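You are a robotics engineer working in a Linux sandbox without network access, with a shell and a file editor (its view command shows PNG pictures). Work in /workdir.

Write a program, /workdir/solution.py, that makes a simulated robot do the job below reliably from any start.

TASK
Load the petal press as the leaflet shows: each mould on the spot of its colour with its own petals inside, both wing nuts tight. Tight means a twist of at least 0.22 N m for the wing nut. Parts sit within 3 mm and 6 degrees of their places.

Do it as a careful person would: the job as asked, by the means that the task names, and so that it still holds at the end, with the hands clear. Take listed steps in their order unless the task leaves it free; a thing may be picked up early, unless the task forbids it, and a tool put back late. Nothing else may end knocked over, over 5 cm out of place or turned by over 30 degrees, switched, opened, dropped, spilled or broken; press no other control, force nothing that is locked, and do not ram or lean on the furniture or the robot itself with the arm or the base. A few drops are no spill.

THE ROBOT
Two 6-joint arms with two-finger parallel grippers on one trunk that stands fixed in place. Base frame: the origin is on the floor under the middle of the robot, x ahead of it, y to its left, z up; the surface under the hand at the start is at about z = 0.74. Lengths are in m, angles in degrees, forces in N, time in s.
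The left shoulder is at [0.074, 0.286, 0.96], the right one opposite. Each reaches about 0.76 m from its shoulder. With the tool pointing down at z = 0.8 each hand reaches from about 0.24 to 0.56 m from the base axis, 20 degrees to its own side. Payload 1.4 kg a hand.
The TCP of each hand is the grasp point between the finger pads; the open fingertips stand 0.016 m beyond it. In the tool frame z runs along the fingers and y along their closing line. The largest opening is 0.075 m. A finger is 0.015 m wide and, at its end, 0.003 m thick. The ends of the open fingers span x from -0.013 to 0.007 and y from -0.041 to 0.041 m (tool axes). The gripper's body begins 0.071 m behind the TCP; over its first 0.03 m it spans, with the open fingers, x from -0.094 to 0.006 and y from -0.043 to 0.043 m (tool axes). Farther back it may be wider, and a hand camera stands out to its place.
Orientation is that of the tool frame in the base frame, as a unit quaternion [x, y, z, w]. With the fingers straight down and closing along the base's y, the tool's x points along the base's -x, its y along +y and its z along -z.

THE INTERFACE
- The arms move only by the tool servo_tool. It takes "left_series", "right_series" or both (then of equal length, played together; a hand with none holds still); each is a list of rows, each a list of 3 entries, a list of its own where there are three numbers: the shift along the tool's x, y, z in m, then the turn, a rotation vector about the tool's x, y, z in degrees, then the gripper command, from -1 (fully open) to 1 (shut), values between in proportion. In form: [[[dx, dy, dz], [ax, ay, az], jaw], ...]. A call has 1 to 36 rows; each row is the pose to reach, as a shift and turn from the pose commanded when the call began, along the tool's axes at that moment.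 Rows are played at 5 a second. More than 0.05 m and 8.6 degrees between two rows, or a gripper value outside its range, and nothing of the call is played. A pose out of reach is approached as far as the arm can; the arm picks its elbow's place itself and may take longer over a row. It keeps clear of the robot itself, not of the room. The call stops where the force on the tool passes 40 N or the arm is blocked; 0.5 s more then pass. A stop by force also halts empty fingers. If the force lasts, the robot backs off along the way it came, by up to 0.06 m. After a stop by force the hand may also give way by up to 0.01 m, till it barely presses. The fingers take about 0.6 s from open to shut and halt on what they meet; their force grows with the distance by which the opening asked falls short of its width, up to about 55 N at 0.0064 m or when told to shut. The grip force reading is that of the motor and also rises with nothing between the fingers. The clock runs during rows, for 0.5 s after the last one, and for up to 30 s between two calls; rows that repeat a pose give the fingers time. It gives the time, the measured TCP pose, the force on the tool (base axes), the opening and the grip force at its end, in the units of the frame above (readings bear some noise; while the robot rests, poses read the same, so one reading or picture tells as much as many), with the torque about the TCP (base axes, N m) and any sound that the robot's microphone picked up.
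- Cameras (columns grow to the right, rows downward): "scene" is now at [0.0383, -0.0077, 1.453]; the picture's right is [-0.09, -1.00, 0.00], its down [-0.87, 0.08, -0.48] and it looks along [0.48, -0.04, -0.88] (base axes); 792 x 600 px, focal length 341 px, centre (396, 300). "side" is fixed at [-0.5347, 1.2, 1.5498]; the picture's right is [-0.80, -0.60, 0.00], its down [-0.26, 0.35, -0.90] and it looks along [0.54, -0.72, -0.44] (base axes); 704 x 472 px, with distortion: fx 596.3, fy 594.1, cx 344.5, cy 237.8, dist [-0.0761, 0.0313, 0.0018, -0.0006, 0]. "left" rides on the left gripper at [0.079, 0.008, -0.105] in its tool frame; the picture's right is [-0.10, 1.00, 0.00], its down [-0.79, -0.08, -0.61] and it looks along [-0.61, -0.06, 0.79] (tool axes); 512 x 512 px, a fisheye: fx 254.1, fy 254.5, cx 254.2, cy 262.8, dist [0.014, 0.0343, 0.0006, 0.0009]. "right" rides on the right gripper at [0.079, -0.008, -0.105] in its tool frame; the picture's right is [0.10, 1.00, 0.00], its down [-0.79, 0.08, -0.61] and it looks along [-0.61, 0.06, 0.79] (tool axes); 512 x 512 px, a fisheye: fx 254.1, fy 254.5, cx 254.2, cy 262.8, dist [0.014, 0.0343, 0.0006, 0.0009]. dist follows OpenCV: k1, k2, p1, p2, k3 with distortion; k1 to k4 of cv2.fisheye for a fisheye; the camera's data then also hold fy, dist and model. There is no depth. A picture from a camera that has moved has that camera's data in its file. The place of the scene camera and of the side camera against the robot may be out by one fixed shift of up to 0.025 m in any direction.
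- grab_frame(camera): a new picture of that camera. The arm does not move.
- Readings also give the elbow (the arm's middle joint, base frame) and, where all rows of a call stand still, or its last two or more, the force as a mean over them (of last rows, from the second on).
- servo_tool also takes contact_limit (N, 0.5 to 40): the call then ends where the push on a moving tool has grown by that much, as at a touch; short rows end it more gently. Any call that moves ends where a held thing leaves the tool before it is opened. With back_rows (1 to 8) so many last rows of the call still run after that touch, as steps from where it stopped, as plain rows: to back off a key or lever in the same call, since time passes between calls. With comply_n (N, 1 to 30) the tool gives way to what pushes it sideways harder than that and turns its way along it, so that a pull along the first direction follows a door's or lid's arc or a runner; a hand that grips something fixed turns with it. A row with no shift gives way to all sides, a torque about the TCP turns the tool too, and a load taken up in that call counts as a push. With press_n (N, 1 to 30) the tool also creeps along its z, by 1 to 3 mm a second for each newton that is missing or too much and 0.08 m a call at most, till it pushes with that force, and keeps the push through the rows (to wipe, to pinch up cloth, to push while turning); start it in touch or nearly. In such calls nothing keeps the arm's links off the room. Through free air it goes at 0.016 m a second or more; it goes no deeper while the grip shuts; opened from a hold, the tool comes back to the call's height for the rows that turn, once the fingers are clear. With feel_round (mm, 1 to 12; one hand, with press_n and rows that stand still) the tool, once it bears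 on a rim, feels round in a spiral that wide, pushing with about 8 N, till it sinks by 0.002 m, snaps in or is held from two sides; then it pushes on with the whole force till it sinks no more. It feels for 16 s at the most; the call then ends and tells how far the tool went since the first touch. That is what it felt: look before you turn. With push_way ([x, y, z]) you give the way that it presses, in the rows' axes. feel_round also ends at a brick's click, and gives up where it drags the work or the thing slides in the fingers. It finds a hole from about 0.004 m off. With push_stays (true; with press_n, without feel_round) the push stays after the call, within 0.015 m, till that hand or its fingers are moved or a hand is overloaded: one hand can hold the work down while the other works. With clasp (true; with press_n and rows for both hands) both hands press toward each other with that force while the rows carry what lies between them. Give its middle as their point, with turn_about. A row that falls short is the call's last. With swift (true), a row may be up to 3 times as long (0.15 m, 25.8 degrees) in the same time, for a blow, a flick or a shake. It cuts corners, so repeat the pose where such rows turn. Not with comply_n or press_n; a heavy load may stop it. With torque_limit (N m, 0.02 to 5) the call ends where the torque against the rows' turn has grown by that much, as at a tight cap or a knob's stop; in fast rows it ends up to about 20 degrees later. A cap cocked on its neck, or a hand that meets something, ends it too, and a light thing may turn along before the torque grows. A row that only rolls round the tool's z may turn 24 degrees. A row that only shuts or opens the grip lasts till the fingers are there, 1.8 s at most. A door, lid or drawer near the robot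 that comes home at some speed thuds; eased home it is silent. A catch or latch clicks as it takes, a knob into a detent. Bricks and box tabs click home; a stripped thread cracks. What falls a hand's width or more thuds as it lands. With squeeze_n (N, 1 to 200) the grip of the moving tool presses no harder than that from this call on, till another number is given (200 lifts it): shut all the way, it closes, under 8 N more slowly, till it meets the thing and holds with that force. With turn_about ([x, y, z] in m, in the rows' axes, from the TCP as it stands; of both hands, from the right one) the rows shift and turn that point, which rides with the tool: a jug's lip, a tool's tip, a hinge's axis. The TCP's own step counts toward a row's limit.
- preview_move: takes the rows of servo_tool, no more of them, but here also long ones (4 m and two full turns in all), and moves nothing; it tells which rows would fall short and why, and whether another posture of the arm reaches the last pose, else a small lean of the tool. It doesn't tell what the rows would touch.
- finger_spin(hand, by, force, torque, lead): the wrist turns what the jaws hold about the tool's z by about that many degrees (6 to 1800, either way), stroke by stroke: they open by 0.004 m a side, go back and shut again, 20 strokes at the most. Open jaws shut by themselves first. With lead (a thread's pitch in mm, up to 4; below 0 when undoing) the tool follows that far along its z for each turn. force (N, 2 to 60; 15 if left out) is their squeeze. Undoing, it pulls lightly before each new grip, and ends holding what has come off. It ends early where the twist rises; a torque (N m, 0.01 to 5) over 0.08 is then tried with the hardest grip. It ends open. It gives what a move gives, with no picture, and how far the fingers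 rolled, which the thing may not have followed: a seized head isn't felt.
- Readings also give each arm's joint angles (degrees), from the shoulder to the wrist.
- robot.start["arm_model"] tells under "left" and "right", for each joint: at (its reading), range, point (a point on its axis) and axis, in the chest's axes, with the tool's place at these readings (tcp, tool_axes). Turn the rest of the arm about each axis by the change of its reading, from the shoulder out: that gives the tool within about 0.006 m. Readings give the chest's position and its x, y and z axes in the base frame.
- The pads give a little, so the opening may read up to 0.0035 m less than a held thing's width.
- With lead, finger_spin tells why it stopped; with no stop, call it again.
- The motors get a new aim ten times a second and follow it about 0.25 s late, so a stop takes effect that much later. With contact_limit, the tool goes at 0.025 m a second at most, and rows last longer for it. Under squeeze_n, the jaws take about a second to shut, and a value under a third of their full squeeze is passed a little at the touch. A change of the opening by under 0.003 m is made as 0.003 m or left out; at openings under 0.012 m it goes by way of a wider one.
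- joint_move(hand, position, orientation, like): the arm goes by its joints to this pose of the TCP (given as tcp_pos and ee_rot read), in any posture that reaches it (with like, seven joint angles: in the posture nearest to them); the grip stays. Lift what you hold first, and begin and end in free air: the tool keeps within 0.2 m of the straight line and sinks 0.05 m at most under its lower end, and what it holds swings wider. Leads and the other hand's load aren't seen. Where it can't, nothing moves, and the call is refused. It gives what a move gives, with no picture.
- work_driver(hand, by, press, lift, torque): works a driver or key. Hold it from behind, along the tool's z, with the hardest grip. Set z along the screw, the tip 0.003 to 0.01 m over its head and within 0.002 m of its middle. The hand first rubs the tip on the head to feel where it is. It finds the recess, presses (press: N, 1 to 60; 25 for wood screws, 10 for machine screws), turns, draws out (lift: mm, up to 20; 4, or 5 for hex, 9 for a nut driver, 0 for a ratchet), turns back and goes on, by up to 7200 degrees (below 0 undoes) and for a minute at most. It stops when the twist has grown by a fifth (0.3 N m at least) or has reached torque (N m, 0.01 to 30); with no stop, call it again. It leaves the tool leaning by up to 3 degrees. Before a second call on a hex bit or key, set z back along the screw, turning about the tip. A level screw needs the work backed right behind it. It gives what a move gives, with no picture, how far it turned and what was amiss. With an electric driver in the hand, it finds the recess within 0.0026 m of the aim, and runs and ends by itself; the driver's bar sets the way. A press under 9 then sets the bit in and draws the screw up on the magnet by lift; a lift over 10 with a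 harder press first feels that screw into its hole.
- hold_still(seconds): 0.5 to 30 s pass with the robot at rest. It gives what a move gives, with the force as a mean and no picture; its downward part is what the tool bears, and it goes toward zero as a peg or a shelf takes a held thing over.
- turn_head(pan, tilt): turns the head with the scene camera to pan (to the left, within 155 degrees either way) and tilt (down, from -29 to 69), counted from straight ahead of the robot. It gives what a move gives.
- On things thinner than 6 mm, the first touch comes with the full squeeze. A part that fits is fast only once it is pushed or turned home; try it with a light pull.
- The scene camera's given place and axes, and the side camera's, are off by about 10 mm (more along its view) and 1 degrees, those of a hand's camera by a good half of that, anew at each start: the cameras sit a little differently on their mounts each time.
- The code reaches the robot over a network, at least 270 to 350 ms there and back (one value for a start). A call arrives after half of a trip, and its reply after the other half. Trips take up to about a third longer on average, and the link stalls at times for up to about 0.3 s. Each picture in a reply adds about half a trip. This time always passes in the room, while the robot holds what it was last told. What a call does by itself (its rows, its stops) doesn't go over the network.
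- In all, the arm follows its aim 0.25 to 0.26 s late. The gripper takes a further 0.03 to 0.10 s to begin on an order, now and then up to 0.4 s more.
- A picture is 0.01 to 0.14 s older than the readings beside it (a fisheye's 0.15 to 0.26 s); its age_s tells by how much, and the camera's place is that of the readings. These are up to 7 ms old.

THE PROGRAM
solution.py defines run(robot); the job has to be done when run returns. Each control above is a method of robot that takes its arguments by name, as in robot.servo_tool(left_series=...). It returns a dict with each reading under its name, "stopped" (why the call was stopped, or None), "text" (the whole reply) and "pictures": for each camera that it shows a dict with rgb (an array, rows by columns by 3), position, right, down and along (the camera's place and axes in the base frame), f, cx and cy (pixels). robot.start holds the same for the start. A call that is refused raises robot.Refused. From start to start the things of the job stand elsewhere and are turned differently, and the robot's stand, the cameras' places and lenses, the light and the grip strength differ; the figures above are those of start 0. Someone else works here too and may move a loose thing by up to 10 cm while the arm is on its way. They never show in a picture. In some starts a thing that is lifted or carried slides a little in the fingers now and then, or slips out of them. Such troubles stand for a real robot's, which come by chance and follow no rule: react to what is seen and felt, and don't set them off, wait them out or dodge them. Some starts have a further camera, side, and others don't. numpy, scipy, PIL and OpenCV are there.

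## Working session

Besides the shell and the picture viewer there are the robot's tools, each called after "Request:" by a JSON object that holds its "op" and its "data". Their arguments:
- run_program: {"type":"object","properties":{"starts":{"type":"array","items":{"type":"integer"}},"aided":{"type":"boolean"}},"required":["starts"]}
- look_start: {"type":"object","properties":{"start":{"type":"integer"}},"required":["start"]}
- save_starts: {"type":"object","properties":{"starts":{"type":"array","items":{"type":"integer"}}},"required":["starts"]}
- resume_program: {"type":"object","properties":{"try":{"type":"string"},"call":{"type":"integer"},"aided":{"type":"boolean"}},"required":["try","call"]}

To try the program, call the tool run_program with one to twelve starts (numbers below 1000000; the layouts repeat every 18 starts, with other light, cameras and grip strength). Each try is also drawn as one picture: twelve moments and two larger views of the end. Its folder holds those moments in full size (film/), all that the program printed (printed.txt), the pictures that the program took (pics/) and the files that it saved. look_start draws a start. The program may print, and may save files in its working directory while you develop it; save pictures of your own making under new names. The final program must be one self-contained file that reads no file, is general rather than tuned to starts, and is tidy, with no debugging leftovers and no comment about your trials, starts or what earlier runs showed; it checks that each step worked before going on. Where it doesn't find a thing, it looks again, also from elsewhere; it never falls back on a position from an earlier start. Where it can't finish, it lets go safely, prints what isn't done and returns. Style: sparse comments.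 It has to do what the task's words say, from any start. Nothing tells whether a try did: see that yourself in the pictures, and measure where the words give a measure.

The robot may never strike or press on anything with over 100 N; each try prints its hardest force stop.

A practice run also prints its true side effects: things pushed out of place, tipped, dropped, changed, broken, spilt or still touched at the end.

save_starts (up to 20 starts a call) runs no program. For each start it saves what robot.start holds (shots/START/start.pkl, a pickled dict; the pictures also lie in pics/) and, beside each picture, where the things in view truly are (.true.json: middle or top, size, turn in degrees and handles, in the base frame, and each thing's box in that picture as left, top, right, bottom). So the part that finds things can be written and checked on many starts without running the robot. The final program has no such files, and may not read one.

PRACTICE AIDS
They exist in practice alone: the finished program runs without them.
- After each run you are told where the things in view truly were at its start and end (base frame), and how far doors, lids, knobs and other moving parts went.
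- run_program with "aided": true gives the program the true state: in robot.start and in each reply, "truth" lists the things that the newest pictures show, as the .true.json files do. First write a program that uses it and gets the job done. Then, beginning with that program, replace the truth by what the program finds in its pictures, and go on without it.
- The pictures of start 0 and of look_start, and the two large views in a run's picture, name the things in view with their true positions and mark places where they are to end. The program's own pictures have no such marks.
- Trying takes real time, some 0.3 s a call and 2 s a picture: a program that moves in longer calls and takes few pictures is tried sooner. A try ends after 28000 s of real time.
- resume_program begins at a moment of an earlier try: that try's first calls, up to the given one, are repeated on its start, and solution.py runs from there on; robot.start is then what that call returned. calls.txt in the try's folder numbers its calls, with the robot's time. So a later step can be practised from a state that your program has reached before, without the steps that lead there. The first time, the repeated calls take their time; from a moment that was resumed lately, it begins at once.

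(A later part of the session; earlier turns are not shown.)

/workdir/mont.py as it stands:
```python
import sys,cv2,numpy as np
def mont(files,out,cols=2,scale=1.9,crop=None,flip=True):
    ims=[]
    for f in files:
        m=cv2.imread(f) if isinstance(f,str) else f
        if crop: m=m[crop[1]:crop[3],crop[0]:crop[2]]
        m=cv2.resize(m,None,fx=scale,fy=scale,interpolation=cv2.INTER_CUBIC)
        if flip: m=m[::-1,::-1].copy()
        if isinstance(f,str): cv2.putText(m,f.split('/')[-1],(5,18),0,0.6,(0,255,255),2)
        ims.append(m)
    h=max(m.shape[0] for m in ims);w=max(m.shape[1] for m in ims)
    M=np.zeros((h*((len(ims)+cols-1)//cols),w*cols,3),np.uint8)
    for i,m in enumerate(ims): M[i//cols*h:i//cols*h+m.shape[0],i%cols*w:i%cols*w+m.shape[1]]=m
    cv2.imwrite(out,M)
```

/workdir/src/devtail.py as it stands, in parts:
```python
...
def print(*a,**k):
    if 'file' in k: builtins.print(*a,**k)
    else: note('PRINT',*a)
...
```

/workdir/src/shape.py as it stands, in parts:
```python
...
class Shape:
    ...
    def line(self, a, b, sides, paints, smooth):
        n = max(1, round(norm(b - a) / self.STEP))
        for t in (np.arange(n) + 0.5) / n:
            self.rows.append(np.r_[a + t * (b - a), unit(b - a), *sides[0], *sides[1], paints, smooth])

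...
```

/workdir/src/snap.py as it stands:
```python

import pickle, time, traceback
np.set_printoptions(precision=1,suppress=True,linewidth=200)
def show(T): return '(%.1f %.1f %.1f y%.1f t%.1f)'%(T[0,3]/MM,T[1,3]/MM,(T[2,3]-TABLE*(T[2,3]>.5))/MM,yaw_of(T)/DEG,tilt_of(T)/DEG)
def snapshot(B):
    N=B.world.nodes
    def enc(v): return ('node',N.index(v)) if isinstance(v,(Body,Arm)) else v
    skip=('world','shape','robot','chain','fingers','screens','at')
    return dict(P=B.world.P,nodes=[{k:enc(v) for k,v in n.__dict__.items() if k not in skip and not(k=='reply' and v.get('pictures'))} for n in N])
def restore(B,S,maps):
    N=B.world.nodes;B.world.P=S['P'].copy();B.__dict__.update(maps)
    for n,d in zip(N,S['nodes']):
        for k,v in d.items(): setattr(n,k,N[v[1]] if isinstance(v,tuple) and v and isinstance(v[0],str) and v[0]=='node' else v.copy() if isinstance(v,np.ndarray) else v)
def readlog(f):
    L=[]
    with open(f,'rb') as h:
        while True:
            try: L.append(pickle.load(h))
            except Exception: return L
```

```bash
cd /workdir; sed -n '1,12p;76,86p' /tmp/top.txt | cut -c1-110; cat > an15.py <<'E'
import glob,sys,collections,numpy as np
for f in sorted(glob.glob(f'runs/{sys.argv[1]}_*/notes.txt')):
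    D=collections.defaultdict(list)
    for l in open(f):
        w=l.split()
        if len(w)>3 and w[2]=='TRIAL': D[w[3],w[4]].append(float(w[5]))
    print(f)
    for k in dict.fromkeys(k for k,_ in D): print('  ',k,' | '.join(t+' '+' '.join('%.0f'%v for v in D[k,t]) for t in sorted(t for kk,t in D if kk==k)))
E
python an15.py 008; for s in 4 6 13; do echo == $s; grep -v " track\| rest \| seek" runs/008_start$s/notes.txt | cut -c1-250; done
```

```text
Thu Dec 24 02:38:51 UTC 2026
%Cpu(s):  2.3 us,  2.3 sy,  0.0 ni, 93.2 id,  0.0 wa,  0.0 hi,  0.0 si,  2.3 st 
MiB Mem :   3984.7 total,   3258.1 free,    352.7 used,    595.7 buff/cache     
MiB Swap:      0.0 total,      0.0 free,      0.0 used.   3632.1 avail Mem 

  PID USER      PR  NI    VIRT    RES    SHR S  %CPU  %MEM     TIME+ COMMAND
    1 root      10 -10   65308  13088   9976 S   0.0   0.3   0:24.78 process_a+
    2 root      20   0       0      0      0 S   0.0   0.0   0:00.00 kthreadd
    3 root      20   0       0      0      0 S   0.0   0.0   0:00.00 pool_work+
    4 root       0 -20       0      0      0 I   0.0   0.0   0:00.00 kworker/R+
    5 root       0 -20       0      0      0 I   0.0   0.0   0:00.00 kworker/R+
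    6 root       0 -20       0      0      0 I   0.0   0.0   0:00.00 kworker/R+
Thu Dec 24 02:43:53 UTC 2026
%Cpu(s): 50.0 us,  4.8 sy,  0.0 ni, 38.1 id,  0.0 wa,  0.0 hi,  0.0 si,  7.1 st 
MiB Mem :   3984.7 total,   2984.6 free,    608.4 used,    615.1 buff/cache     
MiB Swap:      0.0 total,      0.0 free,      0.0 used.   3376.4 avail Mem 

  PID USER      PR  NI    VIRT    RES    SHR S  %CPU  %MEM     TIME+ COMMAND
 2654 agent     20   0  440612 136500  54020 R  98.0   3.3   0:11.92 python3.13
  439 root      20   0   32720  27100   5648 S   4.9   0.7   0:29.31 python3.13
    1 root      10 -10   71992  18472   9976 S   0.0   0.5   0:26.85 process_a+
    2 root      20   0       0      0      0 S   0.0   0.0   0:00.00 kthreadd
    3 root      20   0       0      0      0 S   0.0   0.0   0:00.00 pool_work+
runs/008_start0/notes.txt
   lower A 3 -0 3 2 | B 3 2 1 0 | C 4 1 1 | D 1 0 1 1 | E 4 1 1 | G 1 3 0 | H 4 3 1 3
   petal A -1 -1 -1 | B -2 -1 -1 | C -2 -1 -1 | D -1 -1 -1 | E -1 | G -2 | H -2 -1 -1
   lid A 8 6 5 3 | B 8 9 5 6 4 | C 5 8 4 6 | D 6 4 5 4 | E 8 6 6 7 | G 8 9 2 3 | H 9 10 5 6
   sleeve A 3 2 2 | B 3 4 2 | C 4 3 3 | D 3 2 2 | E 5 3 | G 3 5 | H 2 2 2
runs/008_start13/notes.txt
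runs/008_start3/notes.txt
   lower A 3 2 3 | B 3 -1 -2 3 | C 3 3 3 | D 3 3 3 | E 4 -0 3 | G -1 -1 3 | H 3 -0 -1
   petal A -1 -1 -1 | B -1 -1 -1 | C -1 -1 -1 | D -1 -1 -1 | E -1 | G -1 | H -1 -1 -1
   lid A 3 3 4 4 | B 4 4 3 3 4 | C 3 3 3 3 | D 3 3 4 5 | E 6 4 4 5 | G 4 4 4 4 | H 3 4 4 3
   sleeve A 3 3 | B 3 3 4 | C 3 3 | D 3 3 | E 3 4 | G 3 4 | H 3 3
runs/008_start4/notes.txt
   nut B 5
runs/008_start5/notes.txt
   lower A 3 0 2 2 | B 3 5 4 2 3 | C 1 1 0 3 | D 3 4 2 2 | E 5 5 3 | G 4 4 0 | H 4 1 2 3
   petal A 1 -0 0 | B 1 -1 0 | C -2 0 1 | D 1 -0 1 | E -1 | G -2 | H -1 0 1
   lid A 6 -0 5 4 | B 6 7 7 5 2 | C -0 6 6 4 | D 6 7 6 6 4 | E 0 8 7 7 | G 0 7 6 6 | H 8 6 4 6
   sleeve A 4 3 | B 3 5 3 | C 5 3 | D 6 6 | E 6 5 | G 5 5 | H 3 7
runs/008_start6/notes.txt
   nut B 5 4
== 4
17 t52 PLAN nut 1 right 0 0.02 0.8 True (300.0 -568.2 0.0 y-39.2 t0.0) (401.4 -233.7 82.0 y-74.0 t0.0)
21 t68 TEXT servo_tool ['stops so far: 1, the hardest at 40 N', 'stopped in row 8 (right hand): the force on the tool passed its limit at 40 N (the readings are from after the stop); the commanded pose is now the measured one']
21 t68 PRINT the right arm stopped: stopped in row 8 (right hand): the force on the tool passed its limit at 40 N (the readings are from after the stop); the commanded pose is now the measured one
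22 t69 TEXT joint_move ['stops so far: 1, the hardest at 40 N']
22 t69 PLAN nut 1 right 0 0.02 0.8 True (299.6 -568.5 0.0 y-36.5 t0.0) (402.2 -233.6 82.0 y90.9 t0.0)
23 t72 TEXT servo_tool ['stops so far: 1, the hardest at 40 N']
25 t75 TEXT servo_tool ['stops so far: 2, the hardest at 40 N', 'stopped in row 8 (right hand): the force on the tool passed its limit at 40 N (the readings are from after the stop); the commanded pose is now the measured one']
25 t75 PRINT the right arm stopped: stopped in row 8 (right hand): the force on the tool passed its limit at 40 N (the readings are from after the stop); the commanded pose is now the measured one
26 t76 TEXT joint_move ['stops so far: 2, the hardest at 40 N']
26 t76 PLAN nut 1 right 0 0.02 0.8 True (299.6 -568.5 0.0 y-36.2 t0.0) (402.0 -233.9 82.0 y90.9 t0.0)
27 t79 TEXT servo_tool ['stops so far: 2, the hardest at 40 N']
29 t82 TEXT servo_tool ['stops so far: 3, the hardest at 40 N', 'stopped in row 8 (right hand): the force on the tool passed its limit at 40 N (the readings are from after the stop); the commanded pose is now the measured one']
29 t82 PRINT the right arm stopped: stopped in row 8 (right hand): the force on the tool passed its limit at 40 N (the readings are from after the stop); the commanded pose is now the measured one
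30 t84 TEXT joint_move ['stops so far: 3, the hardest at 40 N']
30 t84 PLAN nut 1 right 0 0.02 0.8 True (299.6 -568.4 0.0 y-36.1 t0.0) (402.1 -234.1 82.0 y90.9 t0.0)
31 t87 TEXT servo_tool ['stops so far: 3, the hardest at 40 N']
33 t92 TEXT servo_tool ['stops so far: 3, the hardest at 40 N']
34 t92 pick nut 1 off [2.5 0.2 2.8] [ 0.   0.3 -0.1] support 0.5
35 t96 TEXT servo_tool ['stops so far: 3, the hardest at 40 N']
36 t96 pick nut 1 off [2.5 0.5 2.6] [-0.2  0.4  0. ] support 0.58
37 t100 TEXT servo_tool ['stops so far: 3, the hardest at 40 N']
38 t100 pick nut 1 off [2.3 0.4 2.2] [-0.1  0.3  0.2] support 0.58
39 t102 TEXT servo_tool ['stops so far: 3, the hardest at 40 N']
39 t102 width 15.7 16.0 60.4
40 t104 TEXT servo_tool ['stops so far: 3, the hardest at 40 N']
41 t111 TEXT servo_tool ['stops so far: 3, the hardest at 40 N']
42 t111 held nut 1 [-3.   3.5  7.4] [-0.1  0.5 -0.6] support 0.76 in hand [ 1.1  0.3 20.1] 15.7
43 t115 TEXT servo_tool ['stops so far: 3, the hardest at 40 N']
44 t115 held nut 1 [0.3 3.1 3.7] [0.7 0.  0.2] support 0.7 in hand [ 1.1  0.3 20.1] 15.7
45 t123 TEXT servo_tool ['stops so far: 3, the hardest at 40 N']
46 t123 TRIAL nut B 4.99 [-0.4  0.8] [ 0.3  0.1 -0.3]
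47 t123 held nut 1 [-0.4  0.8 -3. ] [ 0.3  0.2 -0.3] support 0.72 in hand [ 1.2  0.4 20.1] 15.7
48 t126 TEXT servo_tool ['stops so far: 3, the hardest at 40 N']
48 t126 PULL
49 t126 held nut 1 [-1.   0.5 -2.2] [ 0.2  0.6 -0.2] support 0.72 in hand [ 1.2  0.4 20.1] 15.7
50 t130 TEXT servo_tool ['stops so far: 3, the hardest at 40 N']
50 t130 TURNED 45 [ 0.2 -0.9  0.5 -0.7  0.1 -0.9]
51 t130 held nut 1 [-0.4 -0.3 -6.8] [-0.1  0.5  0.5] support 0.75 in hand [ 1.2  0.4 20.1] 15.7
52 t132 TEXT servo_tool ['stops so far: 3, the hardest at 40 N']
53 t132 held nut 1 [-0.4 -0.3 -6.5] [-0.4  0.8  0.8] support 0.78 in hand [124.5   0.4  75.5] 29.6
54 t135 TEXT servo_tool ['stops so far: 3, the hardest at 40 N']
55 t135 held nut 1 [-0.4 -0.1 -6.6] [-0.2  0.9  0.7] support 0.84 in hand [124.5   0.4  75.4] 29.6
55 t135 STIR 0.1 60.0 0.0
56 t138 TEXT servo_tool ['stops so far: 3, the hardest at 40 N']
57 t143 TEXT servo_tool ['stops so far: 3, the hardest at 40 N']
59 t145 TEXT servo_tool ['stops so far: 3, the hardest at 40 N']
60 t147 TEXT servo_tool ['stops so far: 3, the hardest at 40 N']
60 t147 STIRRED 1
61 t147 held nut 1 [-362.7  -29.8  732.1] [  0.6   0.9 -88.4] support 0.0 in hand [ 401.4 -234.9  814.2] 50.2
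61 t147 PRINT out of reach
61 t147 PLAN nut 1 left -40 0.02 inf True (170.6 -515.4 814.3 y-42.6 t1.0) (400.9 -234.6 82.0 y-89.1 t0.0)
== 6
17 t50 PLAN nut 1 right 0 0.02 0.8 True (379.9 -524.5 0.0 y51.3 t0.0) (486.8 -276.9 82.0 y89.4 t0.0)
22 t70 pick nut 1 off [-0.7  1.4  1.6] [-0.  -0.1 -0.5] support 0.54
24 t74 pick nut 1 off [-2.2  0.3  1.6] [-0.3 -0.3 -0.3] support 0.55
26 t77 pick nut 1 off [-0.9  0.3  1.6] [-0.2 -0.4 -0.2] support 0.64
27 t79 width 15.8 16.0 56.9
30 t86 held nut 1 [ 1.  -0.5  8.3] [ 0.3 -0.3  0.3] support 0.84 in hand [-2.1  0.1 19.5] 15.8
32 t90 held nut 1 [ 0.7 -1.   4.7] [ 0.3 -0.2 -0. ] support 0.82 in hand [-2.   0.1 19.5] 15.8
34 t98 TRIAL nut B 4.69 [0.1 0.8] [0.2 0.  0.1]
35 t98 held nut 1 [-0.   0.8 -2.7] [0.3 0.2 0.1] support 0.73 in hand [-1.8  0.2 19.4] 15.8
36 t100 PULL
37 t100 held nut 1 [-0.6 -2.5  0.9] [-0.4  0.5  0.1] support 0.81 in hand [-1.8  0.2 19.4] 15.8
39 t108 TRIAL nut B 3.8 [-0.2  0.8] [ 0.4 -0.3 -0.1]
40 t111 TURNED 45 [ 0.2 -0.5 -0.3  0.1  0.5 -0.9]
41 t111 held nut 1 [-0.4 -0.2 -6.3] [0.4 0.2 0.7] support 0.67 in hand [-1.8  0.2 19.4] 15.8
42 t114 PULL
43 t114 held nut 1 [-0.3 -0.3 -6.1] [0.4 0.3 0.7] support 0.69 in hand [-1.8  0.2 19.4] 15.8
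44 t118 TURNED 90 [ 0.3 -0.3 -1.   0.9  0.2 -0.7]
45 t118 held nut 1 [-0.2 -0.3 -6.1] [0.1 0.1 1.2] support 0.76 in hand [-1.7  0.2 19.4] 15.8
47 t120 held nut 1 [-0.5 -0.7 -5.7] [-0.8 -0.6  1.6] support 0.79 in hand [124.4  -0.4  76.2] 29.7
49 t123 held nut 1 [-0.5 -0.6 -5.7] [-0.6 -0.6  1.4] support 0.92 in hand [124.3  -0.5  76.2] 29.7
49 t123 STIR 0.27 285.0 0.0
54 t137 STIRRED 1
55 t137 held nut 1 [-278.2 -361.7  733.4] [-1.   0.9 47.9] support 0.0 in hand [ 486.3 -277.5  815.1] 50.1
55 t137 PRINT out of reach
55 t137 PLAN nut 1 left -40 0.02 inf True (204.5 -634.7 815.7 y47.3 t1.4) (486.2 -276.9 82.1 y-90.7 t0.1)
== 13
17 t54 PLAN nut 2 left -40 0.02 inf True (256.1 -586.2 0.0 y152.3 t0.0) (480.7 -83.7 82.0 y70.4 t0.0)
```

```bash
cd /workdir && stat -c '%w %y %n' runs/008_start*/notes.txt | cut -c12-19,47-56,72-; grep -v " track\| rest \| seek\|TRIAL [a-z]* [^E]" runs/008_start0/notes.txt | cut -c1-130; python lv.py 008_start4 20 34 38 53 58 61 c=110,110,400,370
```

```text
02:40:51 03:00:07. runs/008_start0/notes.txt
02:40:11 02:41:24. runs/008_start13/notes.txt
02:40:11 02:59:56. runs/008_start3/notes.txt
02:40:12 02:43:48. runs/008_start4/notes.txt
02:40:55 03:01:09. runs/008_start5/notes.txt
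02:40:06 02:43:37. runs/008_start6/notes.txt
17 t53 PLAN blue lower mould left 8 0.05 1.3 True (426.5 100.6 -0.0 y27.0 t0.0) (410.4 -75.8 15.4 y-88.9 t0.0)
21 t65 pick blue lower mould off [-1.   0.2 -1.3] [ 0.   0.  -0.1] support 0.92
23 t69 pick blue lower mould off [ 0.6  0.3 -0.6] [-0.1 -0.   0.2] support 0.93
24 t72 width 53.7 54.0 27.3
27 t82 held blue lower mould [ 0.1  0.6 15.2] [ 0.  -0.   0.1] support 0.4 in hand [ 2.1  0.  23.1] 53.5
29 t86 held blue lower mould [ 0.5 -0.3  8.7] [ 0.2 -0.  -0.2] support 0.4 in hand [ 2.1  0.  23.1] 53.5
33 t109 TRIAL lower E 4.08 [ 1.3 -0.1] [ 0.  -0.4 -0. ]
37 t130 held blue lower mould [ 0.7 -1.8  4.3] [-0.7 -0.4 -0.4] support 0.47 in hand [ 2.2 -0.1 23.1] 53.5
44 t174 TRIAL lower E 0.9 [ 0.2 -0.7] [-0.2  0.  -0.2]
45 t174 held blue lower mould [-0.5 -0.3  4.4] [-0.1  0.1  0. ] support 0.48 in hand [ 2.1 -0.1 23.1] 53.5
52 t218 TRIAL lower E 1.37 [-0.4 -0.7] [-0.1  0.1 -0.1]
53 t218 held blue lower mould [-0.4 -0.2  4. ] [-0.   0.  -0.1] support 0.4 in hand [ 2.1 -0.1 23.1] 53.7
55 t226 held blue lower mould [ 1.5 -2.4  3.9] [-0.4 -0.3 -0.3] support 0.29 in hand [ 2.1 -0.1 23.1] 53.7
57 t234 held blue lower mould [ 1.  -2.4  3.5] [-0.6 -0.2 -0.2] support 0.28 in hand [ 2.1 -0.1 23.1] 53.7
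59 t240 held blue lower mould [ 1.  -1.8  3.5] [-0.5 -0.2 -0.3] support 0.29 in hand [ 2.1 -0.1 23.1] 53.7
61 t248 held blue lower mould [0.9 1.  1.7] [ 0.2 -0.3 -0.2] support 0.36 in hand [ 2.1 -0.1 23.1] 53.7
63 t250 held blue lower mould [0.9 1.  1.7] [ 0.2 -0.3 -0.2] support 0.32 in hand [ 2.1 -0.1 23.1] 53.7
66 t254 RESULT blue lower mould True [0.5 0.9 0. ] [-0.  -0.  -0.3] support 0.9
66 t254 PLAN red petals right 0 0.03 1.5 True (434.2 -462.9 16.0 y-88.4 t0.0) (414.0 -76.7 27.9 y-89.1 t0.1)
71 t274 pick red petals off [-1.5 -1.2 -0.4] [ 0.1 -0.1 -0.7] support 0.66
72 t278 width 30.1 31.0 7.0
75 t286 held red petals [ 2.1  0.7 10.5] [-0.3 -0.3  0.7] support 0.89 in hand [ 1.8  0.1 18.6] 30.1
77 t290 held red petals [-0.  -1.2  5.4] [-0.3 -0.2  0.3] support 0.66 in hand [ 1.8  0.1 18.6] 30.1
85 t318 TRIAL petal E -1.43 [0.1 0.3] [0.1 0.1 0.1]
92 t340 held red petals [-0.   3.2  4.4] [0.6 0.3 0.1] support 0.78 in hand [ 1.7  0.2 18.8] 30.1
95 t349 held red petals [-0.5  3.3  4.4] [0.8 0.2 0.1] support 0.81 in hand [ 1.7  0.2 18.8] 30.1
98 t357 held red petals [-1.6  3.8  4.3] [ 0.7  0.5 -0.2] support 0.89 in hand [ 1.7  0.2 18.8] 30.1
101 t364 held red petals [-1.6  1.5  4.4] [ 0.3  0.3 -0.1] support 0.76 in hand [ 1.7  0.2 18.8] 30.1
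104 t372 held red petals [-1.  -0.8  4.4] [-0.1 -0.1  0.1] support 0.61 in hand [ 1.6  0.2 18.9] 30.1
107 t381 held red petals [0.  0.5 4.4] [-0.1 -0.  -0.1] support 0.74 in hand [ 1.6  0.2 18.9] 30.1
110 t389 held red petals [-0.6  3.   4.3] [ 0.5  0.1 -0.5] support 0.8 in hand [ 1.6  0.2 18.9] 30.1
113 t398 held red petals [-0.4  1.6  4.4] [ 0.3 -0.1  0.1] support 0.76 in hand [ 1.6  0.2 18.9] 30.1
116 t404 held red petals [0.3 1.7 4.3] [ 0.2 -0.   0. ] support 0.77 in hand [ 1.6  0.2 19. ] 30.1
119 t413 held red petals [-0.5  0.2  4.3] [-0.   0.   0.1] support 0.66 in hand [ 1.6  0.2 19. ] 30.1
122 t422 held red petals [-0.6 -0.3  4.3] [-0.   0.1  0. ] support 0.65 in hand [ 1.6  0.3 19. ] 30.1
123 t422 held red petals [-0.6 -0.3  4.3] [-0.  0. -0.] support 0.65 in hand [ 1.6  0.3 19. ] 30.1
126 t427 RESULT red petals True [439.5 -81.1 739.9] [ -0.    0.  -82.9] support 0.0
126 t427 PLAN blue lid left 8 0.05 1.6 True (384.4 355.1 0.0 y-46.5 t0.0) (409.8 -78.5 34.9 y-89.1 t0.1)
131 t447 pick blue lid off [-0.7 -0.2  0.2] [-0.  -0.   0.1] support 0.95
132 t450 width 53.2 54.0 26.8
135 t458 held blue lid [-2.1 -0.4 12.8] [ 0.2  0.2 -0.1] support 0.64 in hand [ 0.4  0.  20.9] 53.2
137 t462 held blue lid [-0.8 -1.3  7.9] [-0.4  0.2  0. ] support 0.72 in hand [ 0.5  0.1 20.8] 53.2
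140 t481 TRIAL lid E 8.0 [-1.  -1.2] [-0.4  0.3 -0. ]
145 t506 held blue lid [-0.8 -1.6 -0.7] [-0.9  0.5 -0.3] support 0.6 in hand [ 0.4  0.  20.7] 53.2
152 t551 TRIAL lid E 6.13 [-0.8 -0.1] [-0.2  0.4  0. ]
153 t551 held blue lid [ 0.6 -0.6  2.7] [-0.3  0.2 -0.1] support 0.55 in hand [ 0.5 -0.  20.5] 53.2
155 t563 TRIAL lid E 5.77 [-1.1 -0.6] [-0.4  0.1 -0. ]
161 t595 held blue lid [-0.2 -1.   6.3] [-0.4  0.1 -0.2] support 0.52 in hand [ 0.4 -0.  20.4] 53.2
163 t607 TRIAL lid E 6.67 [-0.1 -0.3] [-0.3  0.2 -0.2]
169 t639 held blue lid [-1.1 -1.1  3.7] [-0.6  0.4 -0.1] support 0.53 in hand [ 0.4 -0.  20.3] 53.2
171 t647 held blue lid [-0.6 -1.3  2.9] [-0.5  0.2 -0.2] support 0.54 in hand [ 0.4 -0.  20.2] 53.2
173 t650 held blue lid [-0.8 -0.9 -0.9] [-0.3 -0.  -0.1] support 0.69 in hand [ 0.4 -0.  20.2] 53.2
176 t654 RESULT blue lid True [-0.9 -0.9 -0.5] [-0.4  0.  -0.3] support 0.87
176 t654 PLAN sleeve 1 right 0 0.02 1.2 True (269.8 -336.8 0.0 y-15.0 t0.0) (411.5 -227.1 15.4 y16.0 t0.1)
179 t668 PRINT sleeve 1 is not where it was
181 t672 PLAN sleeve 1 right 0 0.02 1.2 True (310.1 -416.2 0.0 y-15.0 t0.0) (411.4 -227.2 15.4 y16.0 t0.1)
185 t685 pick sleeve 1 off [-0.2 -0.4 -0.3] [-0.  -0.   0.1] support 0.92
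186 t687 width 15.6 18.0 54.4
189 t694 held sleeve 1 [-0.9 -1.4 77.6] [-0.2 -0.1 -0.1] support 0.97 in hand [-1.4  0.2 35.7] 15.6
191 t698 held sleeve 1 [-0.3  0.8 73.2] [ 0. -0.  0.] support 0.91 in hand [-1.5  0.3 35.8] 15.6
194 t714 TRIAL sleeve E 4.66 [-0.5  0. ] [ 0.  -0.   0.1]
199 t742 held sleeve 1 [-0.7 -0.1 65.8] [-0.3 -0.2 -0.1] support 0.8 in hand [-1.7  0.3 35.8] 15.6
204 t772 TRIAL sleeve E 3.05 [-0.5  0.3] [-0.1  0.   0. ]
207 t786 held sleeve 1 [-0.8 -0.2 65.2] [ 0.1  0.1 -0.2] support 0.82 in hand [-1.9  0.3 35.8] 15.6
209 t794 held sleeve 1 [ 0.6  1.2 66.9] [-0.1 -0.5  0.2] support 0.87 in hand [-2.1  0.3 35.9] 15.6
211 t801 held sleeve 1 [ 1.5 -0.2 66.9] [-0.2 -0.2 -0.2] support 0.96 in hand [-2.2  0.3 35.9] 15.6
213 t807 held sleeve 1 [ 0.9  2.1 66.9] [ 0.1 -0.3  0.1] support 0.93 in hand [-2.3  0.4 36. ] 15.6
215 t815 held sleeve 1 [ 2.2 -0.3 66.8] [-0.1 -0.4 -0.1] support 0.93 in hand [-2.4  0.4 36. ] 15.6
217 t822 held sleeve 1 [-0.3  0.3 65.3] [ 0.   0.  -0.1] support 0.91 in hand [-2.5  0.4 36.1] 15.6
219 t827 held sleeve 1 [ 0.5 -0.2 -0.6] [-0.1 -0.3 -0. ] support 0.49 in hand [-2.5  0.4 36. ] 15.6
222 t832 RESULT sleeve 1 True [ 0.4 -0.2 -0.2] [ 0.  -0.4 -0. ] support 0.65
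```

View /workdir/a.png

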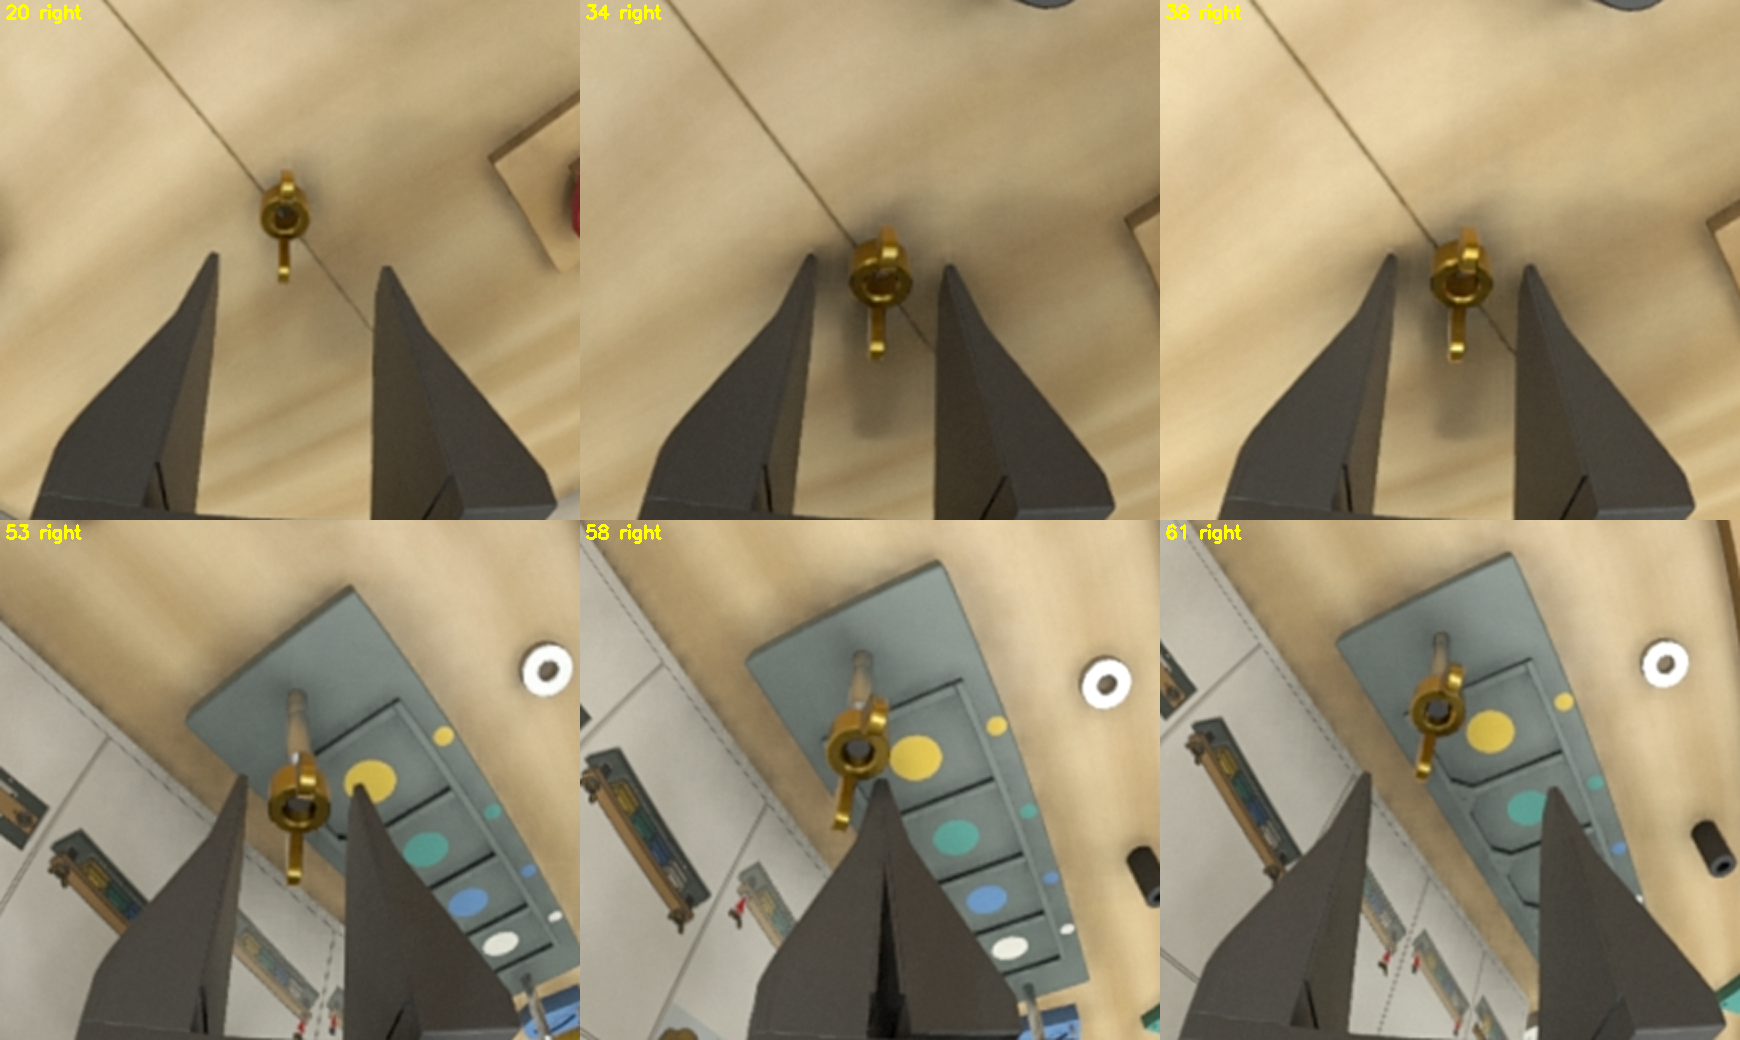

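```bash
cd /workdir && cat > an16.py <<'E'
import glob,sys,re,numpy as np,cv2
from mont import mont
ims=[]
for kind in('lower','lid','sleeve'):
  for s in(0,3,5):
    m=np.full((330,330,3),255,np.uint8);P=lambda x,y:(int(165+40*x),int(165-40*y))
    for k in range(-4,5): cv2.line(m,P(k,-4),P(k,4),(220-80*(k==0),)*3);cv2.line(m,P(-4,k),P(4,k),(220-80*(k==0),)*3)
    for l in open(f'runs/008_start{s}/notes.txt'):
        w=l.replace('[',' ').replace(']',' ').split()
        if len(w)>3 and w[2]=='TRIAL' and w[3]==kind:
            z,x,y=map(float,w[5:8]);cv2.putText(m,'%.0f'%max(z,0),P(x-.1,y-.1),0,.42,(0,150,0) if z>2.2 else (0,0,255),1)
    cv2.putText(m,f'{kind} {s}',(5,15),0,.5,(0,0,0));ims.append(m)
mont(ims,'a.png',3,1,flip=False)
E
python an16.py; grep -h "RESULT\|PLAN\|PRINT" runs/008_start[35]/notes.txt | cut -c1-140; grep -h RESULT runs/007_start9/notes.txt
```

```text
17 t53 PLAN teal lower mould left 0 0.05 4.5 False (448.3 206.5 -0.0 y156.9 t0.0) (300.0 0.0 0.0 y180.0 t0.0)
30 t82 RESULT teal lower mould False [-0.7 -2.8  0. ] [-0.   0.  -0.2] support 0.94
30 t82 PLAN teal lower mould right 0 0.05 0.8 True (301.9 2.7 -0.0 y179.9 t0.0) (406.5 -181.7 15.4 y-90.5 t0.1)
73 t268 RESULT teal lower mould True [-0.3  0.1  0.3] [-0.1 -0.4  0.1] support 0.91
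73 t268 PLAN orange petals right 8 0.03 1.7 True (295.8 -377.1 16.0 y-75.4 t0.0) (408.2 -181.2 27.9 y-90.5 t0.1)
132 t434 RESULT orange petals True [ 384.9 -183.3  740.2] [  0.   -0.  -90.6] support 0.0
132 t434 PLAN teal lid left 23 0.04 5.9 False (503.2 106.2 -0.0 y-153.5 t0.0) (300.0 -100.0 0.0 y-150.0 t0.0)
147 t473 RESULT teal lid False [ 0.   1.8 -0. ] [-0.   0.  -0.3] support 1.0
147 t473 PLAN teal lid right 0 0.05 1.0 True (300.6 -101.1 -0.0 y-150.2 t0.0) (406.0 -180.9 35.0 y-90.4 t0.0)
197 t702 RESULT teal lid True [ 0.1  0.1 -0.5] [-0.3  0.  -0.1] support 0.85
197 t702 PLAN sleeve 1 right 0 0.02 1.2 True (361.1 -627.9 -0.0 y-135.9 t0.0) (405.1 -280.2 15.5 y-75.5 t0.1)
231 t840 RESULT sleeve 1 True [ 0.1 -0.  -0.6] [ 0.1 -1.4 -0.2] support 0.8
17 t53 PLAN teal lower mould left 0 0.05 6.7 False (474.2 280.5 -0.0 y-115.0 t0.0) (480.0 100.0 0.0 y-150.0 t0.0)
32 t86 RESULT teal lower mould False [-1.4  0.3  0. ] [-0.  0.  0.] support 0.95
32 t86 PLAN teal lower mould right 23 0.05 3.0 True (480.8 100.4 -0.0 y-149.9 t0.0) (516.4 -135.9 15.4 y-89.3 t0.0)
45 t126 PRINT the right arm stopped: stopped in row 7 (right hand): the held thing left the tool; the commanded pose is now the measured one
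49 t135 PLAN teal lower mould right 23 0.05 2.7 True (477.7 83.8 -0.0 y-151.9 t0.0) (516.4 -135.5 15.4 y-89.2 t0.1)
105 t362 RESULT teal lower mould True [ 491.4 -134.7  740. ] [  0.    0.  -89.2] support 0.0
105 t362 PLAN orange petals right 0 0.03 0.8 True (544.3 -342.3 16.0 y-94.6 t0.0) (517.3 -135.1 28.0 y-89.3 t0.1)
168 t530 RESULT orange petals True [-0.4 -0.   1.2] [ 0.7  1.9 -0.2] support 0.95
168 t530 PLAN teal lid right 23 0.05 3.3 True (410.7 153.5 0.0 y36.6 t0.0) (515.1 -135.1 35.1 y-89.4 t0.1)
221 t760 RESULT teal lid True [ 0.6 -0.1 -0.3] [-0.2 -0.1 -0.2] support 0.77
221 t760 PLAN sleeve 1 right 0 0.02 1.2 True (434.3 -448.0 0.0 y45.3 t0.0) (516.2 -234.7 15.5 y105.7 t0.1)
254 t892 RESULT sleeve 1 True [ 0.3  0.4 -0.2] [-0.2 -0.7  0.1] support 0.61
41 t112 RESULT white lower mould True [ 0.6  0.2 -0.2] [ 0.2  0.  -0.1] support 0.94
53 t144 RESULT blue lower mould False [-0.3 -2.   0. ] [-0. -0.  0.] support 0.91
81 t219 RESULT blue lower mould True [3.9 4.7 3.6] [ 1.9 -5.  -0.9] support 0.63
102 t267 RESULT teal lower mould True [0.2 0.6 0.1] [ 0.   0.2 -0.1] support 0.92
123 t316 RESULT yellow lower mould True [ 0.2 -0.8  0.7] [-0.9 -0.1  0. ] support 0.95
145 t367 RESULT white lid True [ 0.4 -0.4 -2.7] [-0.3 -0.4 -0.3] support 0.95
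173 t443 RESULT blue lid True [2.6 2.1 0.3] [-6.9 -0.7  2. ] support 0.65
194 t490 RESULT teal lid True [-0.2  0.6 -2.8] [-0.3  0.5 -0.2] support 0.91
223 t565 RESULT yellow lid True [5.5 3.3 0.5] [-7.5 -1.1  3. ] support 0.71
244 t624 RESULT sleeve 1 True [-0.1  0.2 -0.5] [ 0.2 -1.2  0. ] support 0.7
277 t722 RESULT sleeve 2 True [ 4.2 -6.1  0. ] [-0.1 -0.2  0.3] support 0.13
326 t876 RESULT clamp bar True [ 0.8 -0.3  2.6] [-1.6  0.7  0.1] support 0.79
```

View /workdir/a.png

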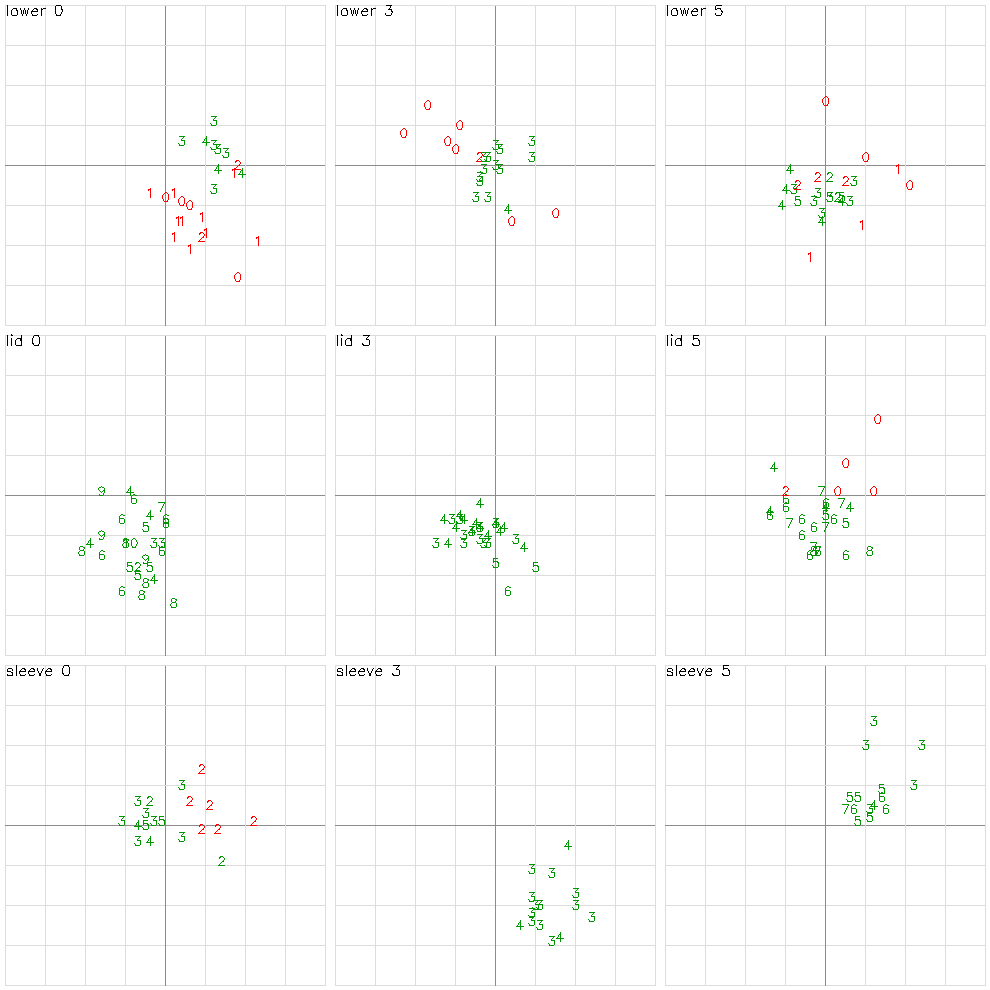

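```bash
cd /workdir && grep "held sleeve" runs/008_start[35]/notes.txt | cut -c15-140; python lv.py 008_start0 23 29 61 66 137 219 o c=160,140,350,310 s=3
```

```text
3/notes.txt:206 t731 held sleeve 1 [ 1.1 -0.2 78.1] [-0.1 -0.7 -0. ] support 0.83 in hand [-0.8  0.2 36.1] 16.7
3/notes.txt:208 t735 held sleeve 1 [-0.2  0.7 72.2] [ 0.  -0.3  0.4] support 0.84 in hand [-1.   0.2 36.1] 16.7
3/notes.txt:216 t779 held sleeve 1 [ 1.5 -2.6 65.1] [-0.5 -0.6 -0.2] support 0.92 in hand [-1.2  0.2 36.2] 16.7
3/notes.txt:224 t824 held sleeve 1 [ 1.9 -2.6 65.1] [-0.6 -0.5 -0.1] support 0.86 in hand [-1.2  0.2 36.3] 16.7
3/notes.txt:226 t831 held sleeve 1 [ 1.5 -2.6 64.9] [-0.6 -0.5  0. ] support 0.94 in hand [-1.3  0.2 36.3] 16.7
3/notes.txt:228 t836 held sleeve 1 [ 1.3 -0.  -0.4] [ 0.3  0.6 -0.2] support 0.33 in hand [-1.3  0.2 36.3] 16.7
5/notes.txt:229 t783 held sleeve 1 [-2.2  2.5 77.7] [ 0.5 -0.5 -0.1] support 0.9 in hand [-0.4  0.2 36.3] 15.7
5/notes.txt:231 t787 held sleeve 1 [-0.2  0.3 72.5] [ 0.2 -0.2 -0.1] support 0.89 in hand [-0.5  0.3 36.4] 15.7
5/notes.txt:239 t831 held sleeve 1 [ 1.1  0.6 64.3] [ 0.4 -0.3 -0. ] support 0.94 in hand [-0.6  0.3 36.4] 15.7
5/notes.txt:247 t875 held sleeve 1 [ 1.   1.1 64.6] [ 0.3 -0.4 -0.2] support 0.94 in hand [-0.7  0.3 36.5] 15.7
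5/notes.txt:249 t882 held sleeve 1 [ 1.7  2.  65.2] [ 0.7 -0.3  0.2] support 0.94 in hand [-0.7  0.3 36.6] 15.7
5/notes.txt:251 t887 held sleeve 1 [ 0.6 -0.2  1.7] [-0.1  0.1  0.1] support 0.45 in hand [-0.7  0.3 36.6] 15.7
```

View /workdir/a.png

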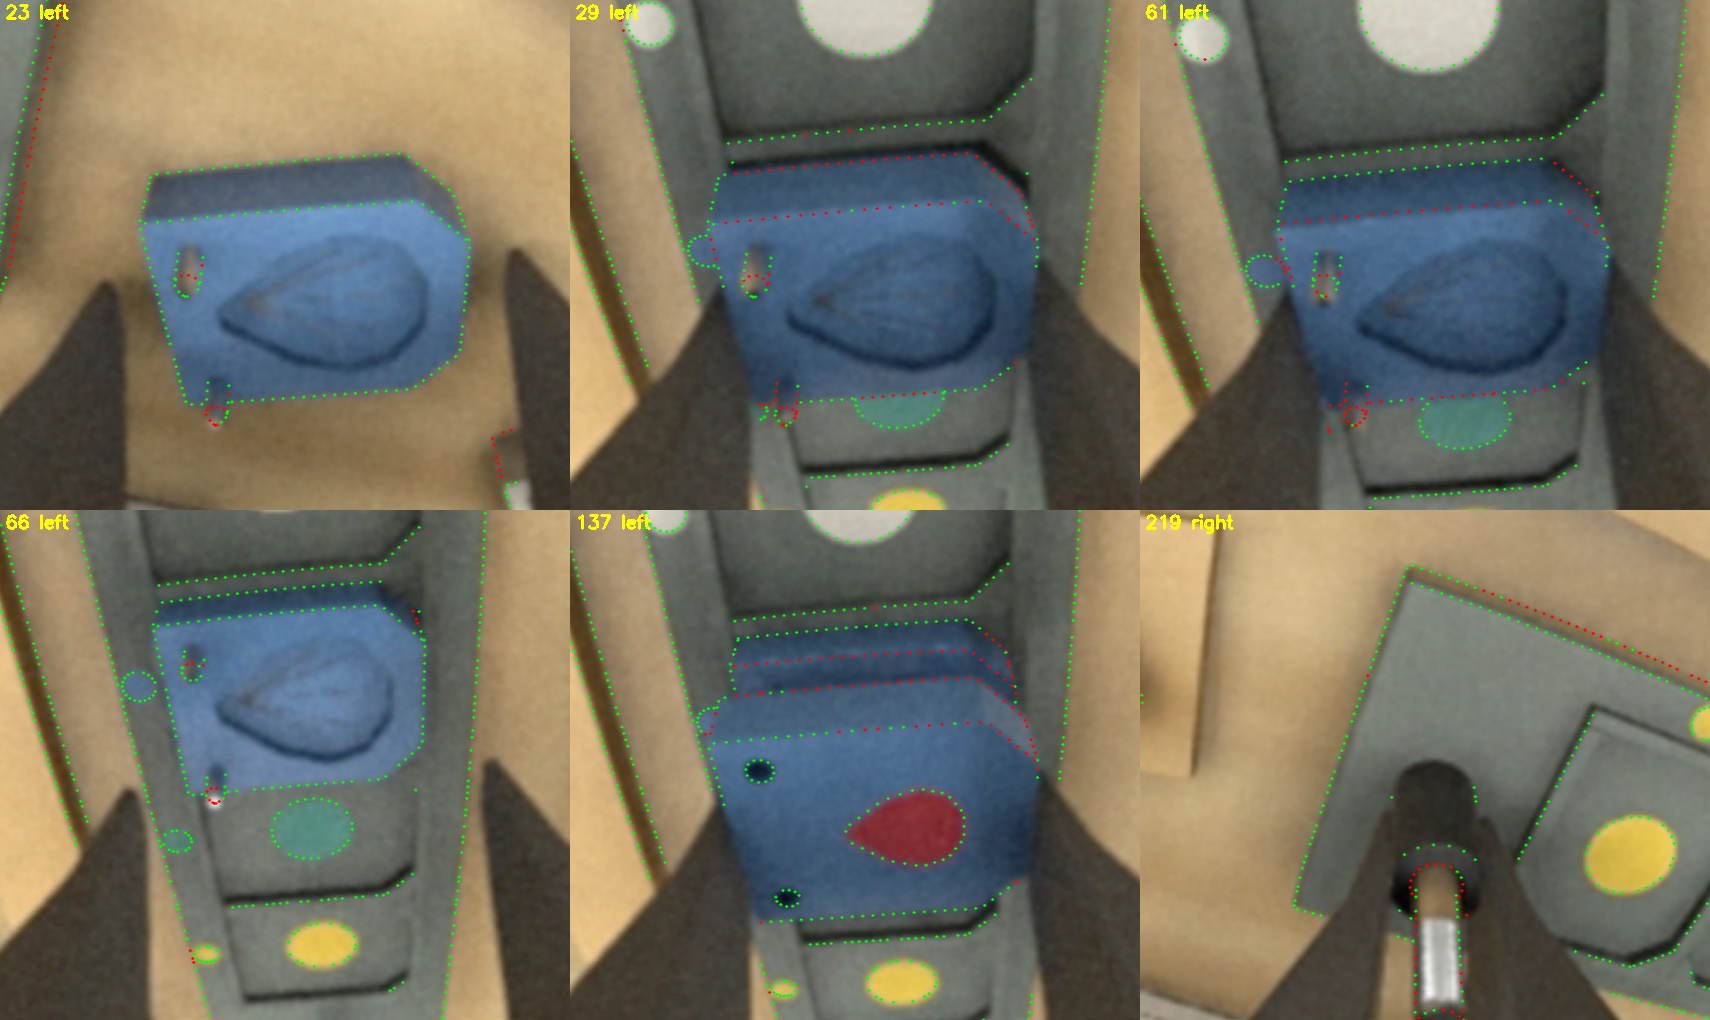

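```bash
cd /workdir && python lv.py 008_start3 208 216 o c=190,130,320,290 s=4 f=a1.png; python lv.py 008_start0 209 o c=190,130,320,290 s=4 f=a2.png;  python lv.py 008_start0 222 c=190,130,320,290 s=4 f=a3.png; python -c "
import cv2,numpy as np
cv2.imwrite('a.png',np.hstack([cv2.imread(f'a{i}.png') for i in(1,2,3)]))"
```

```text
(no output)
```

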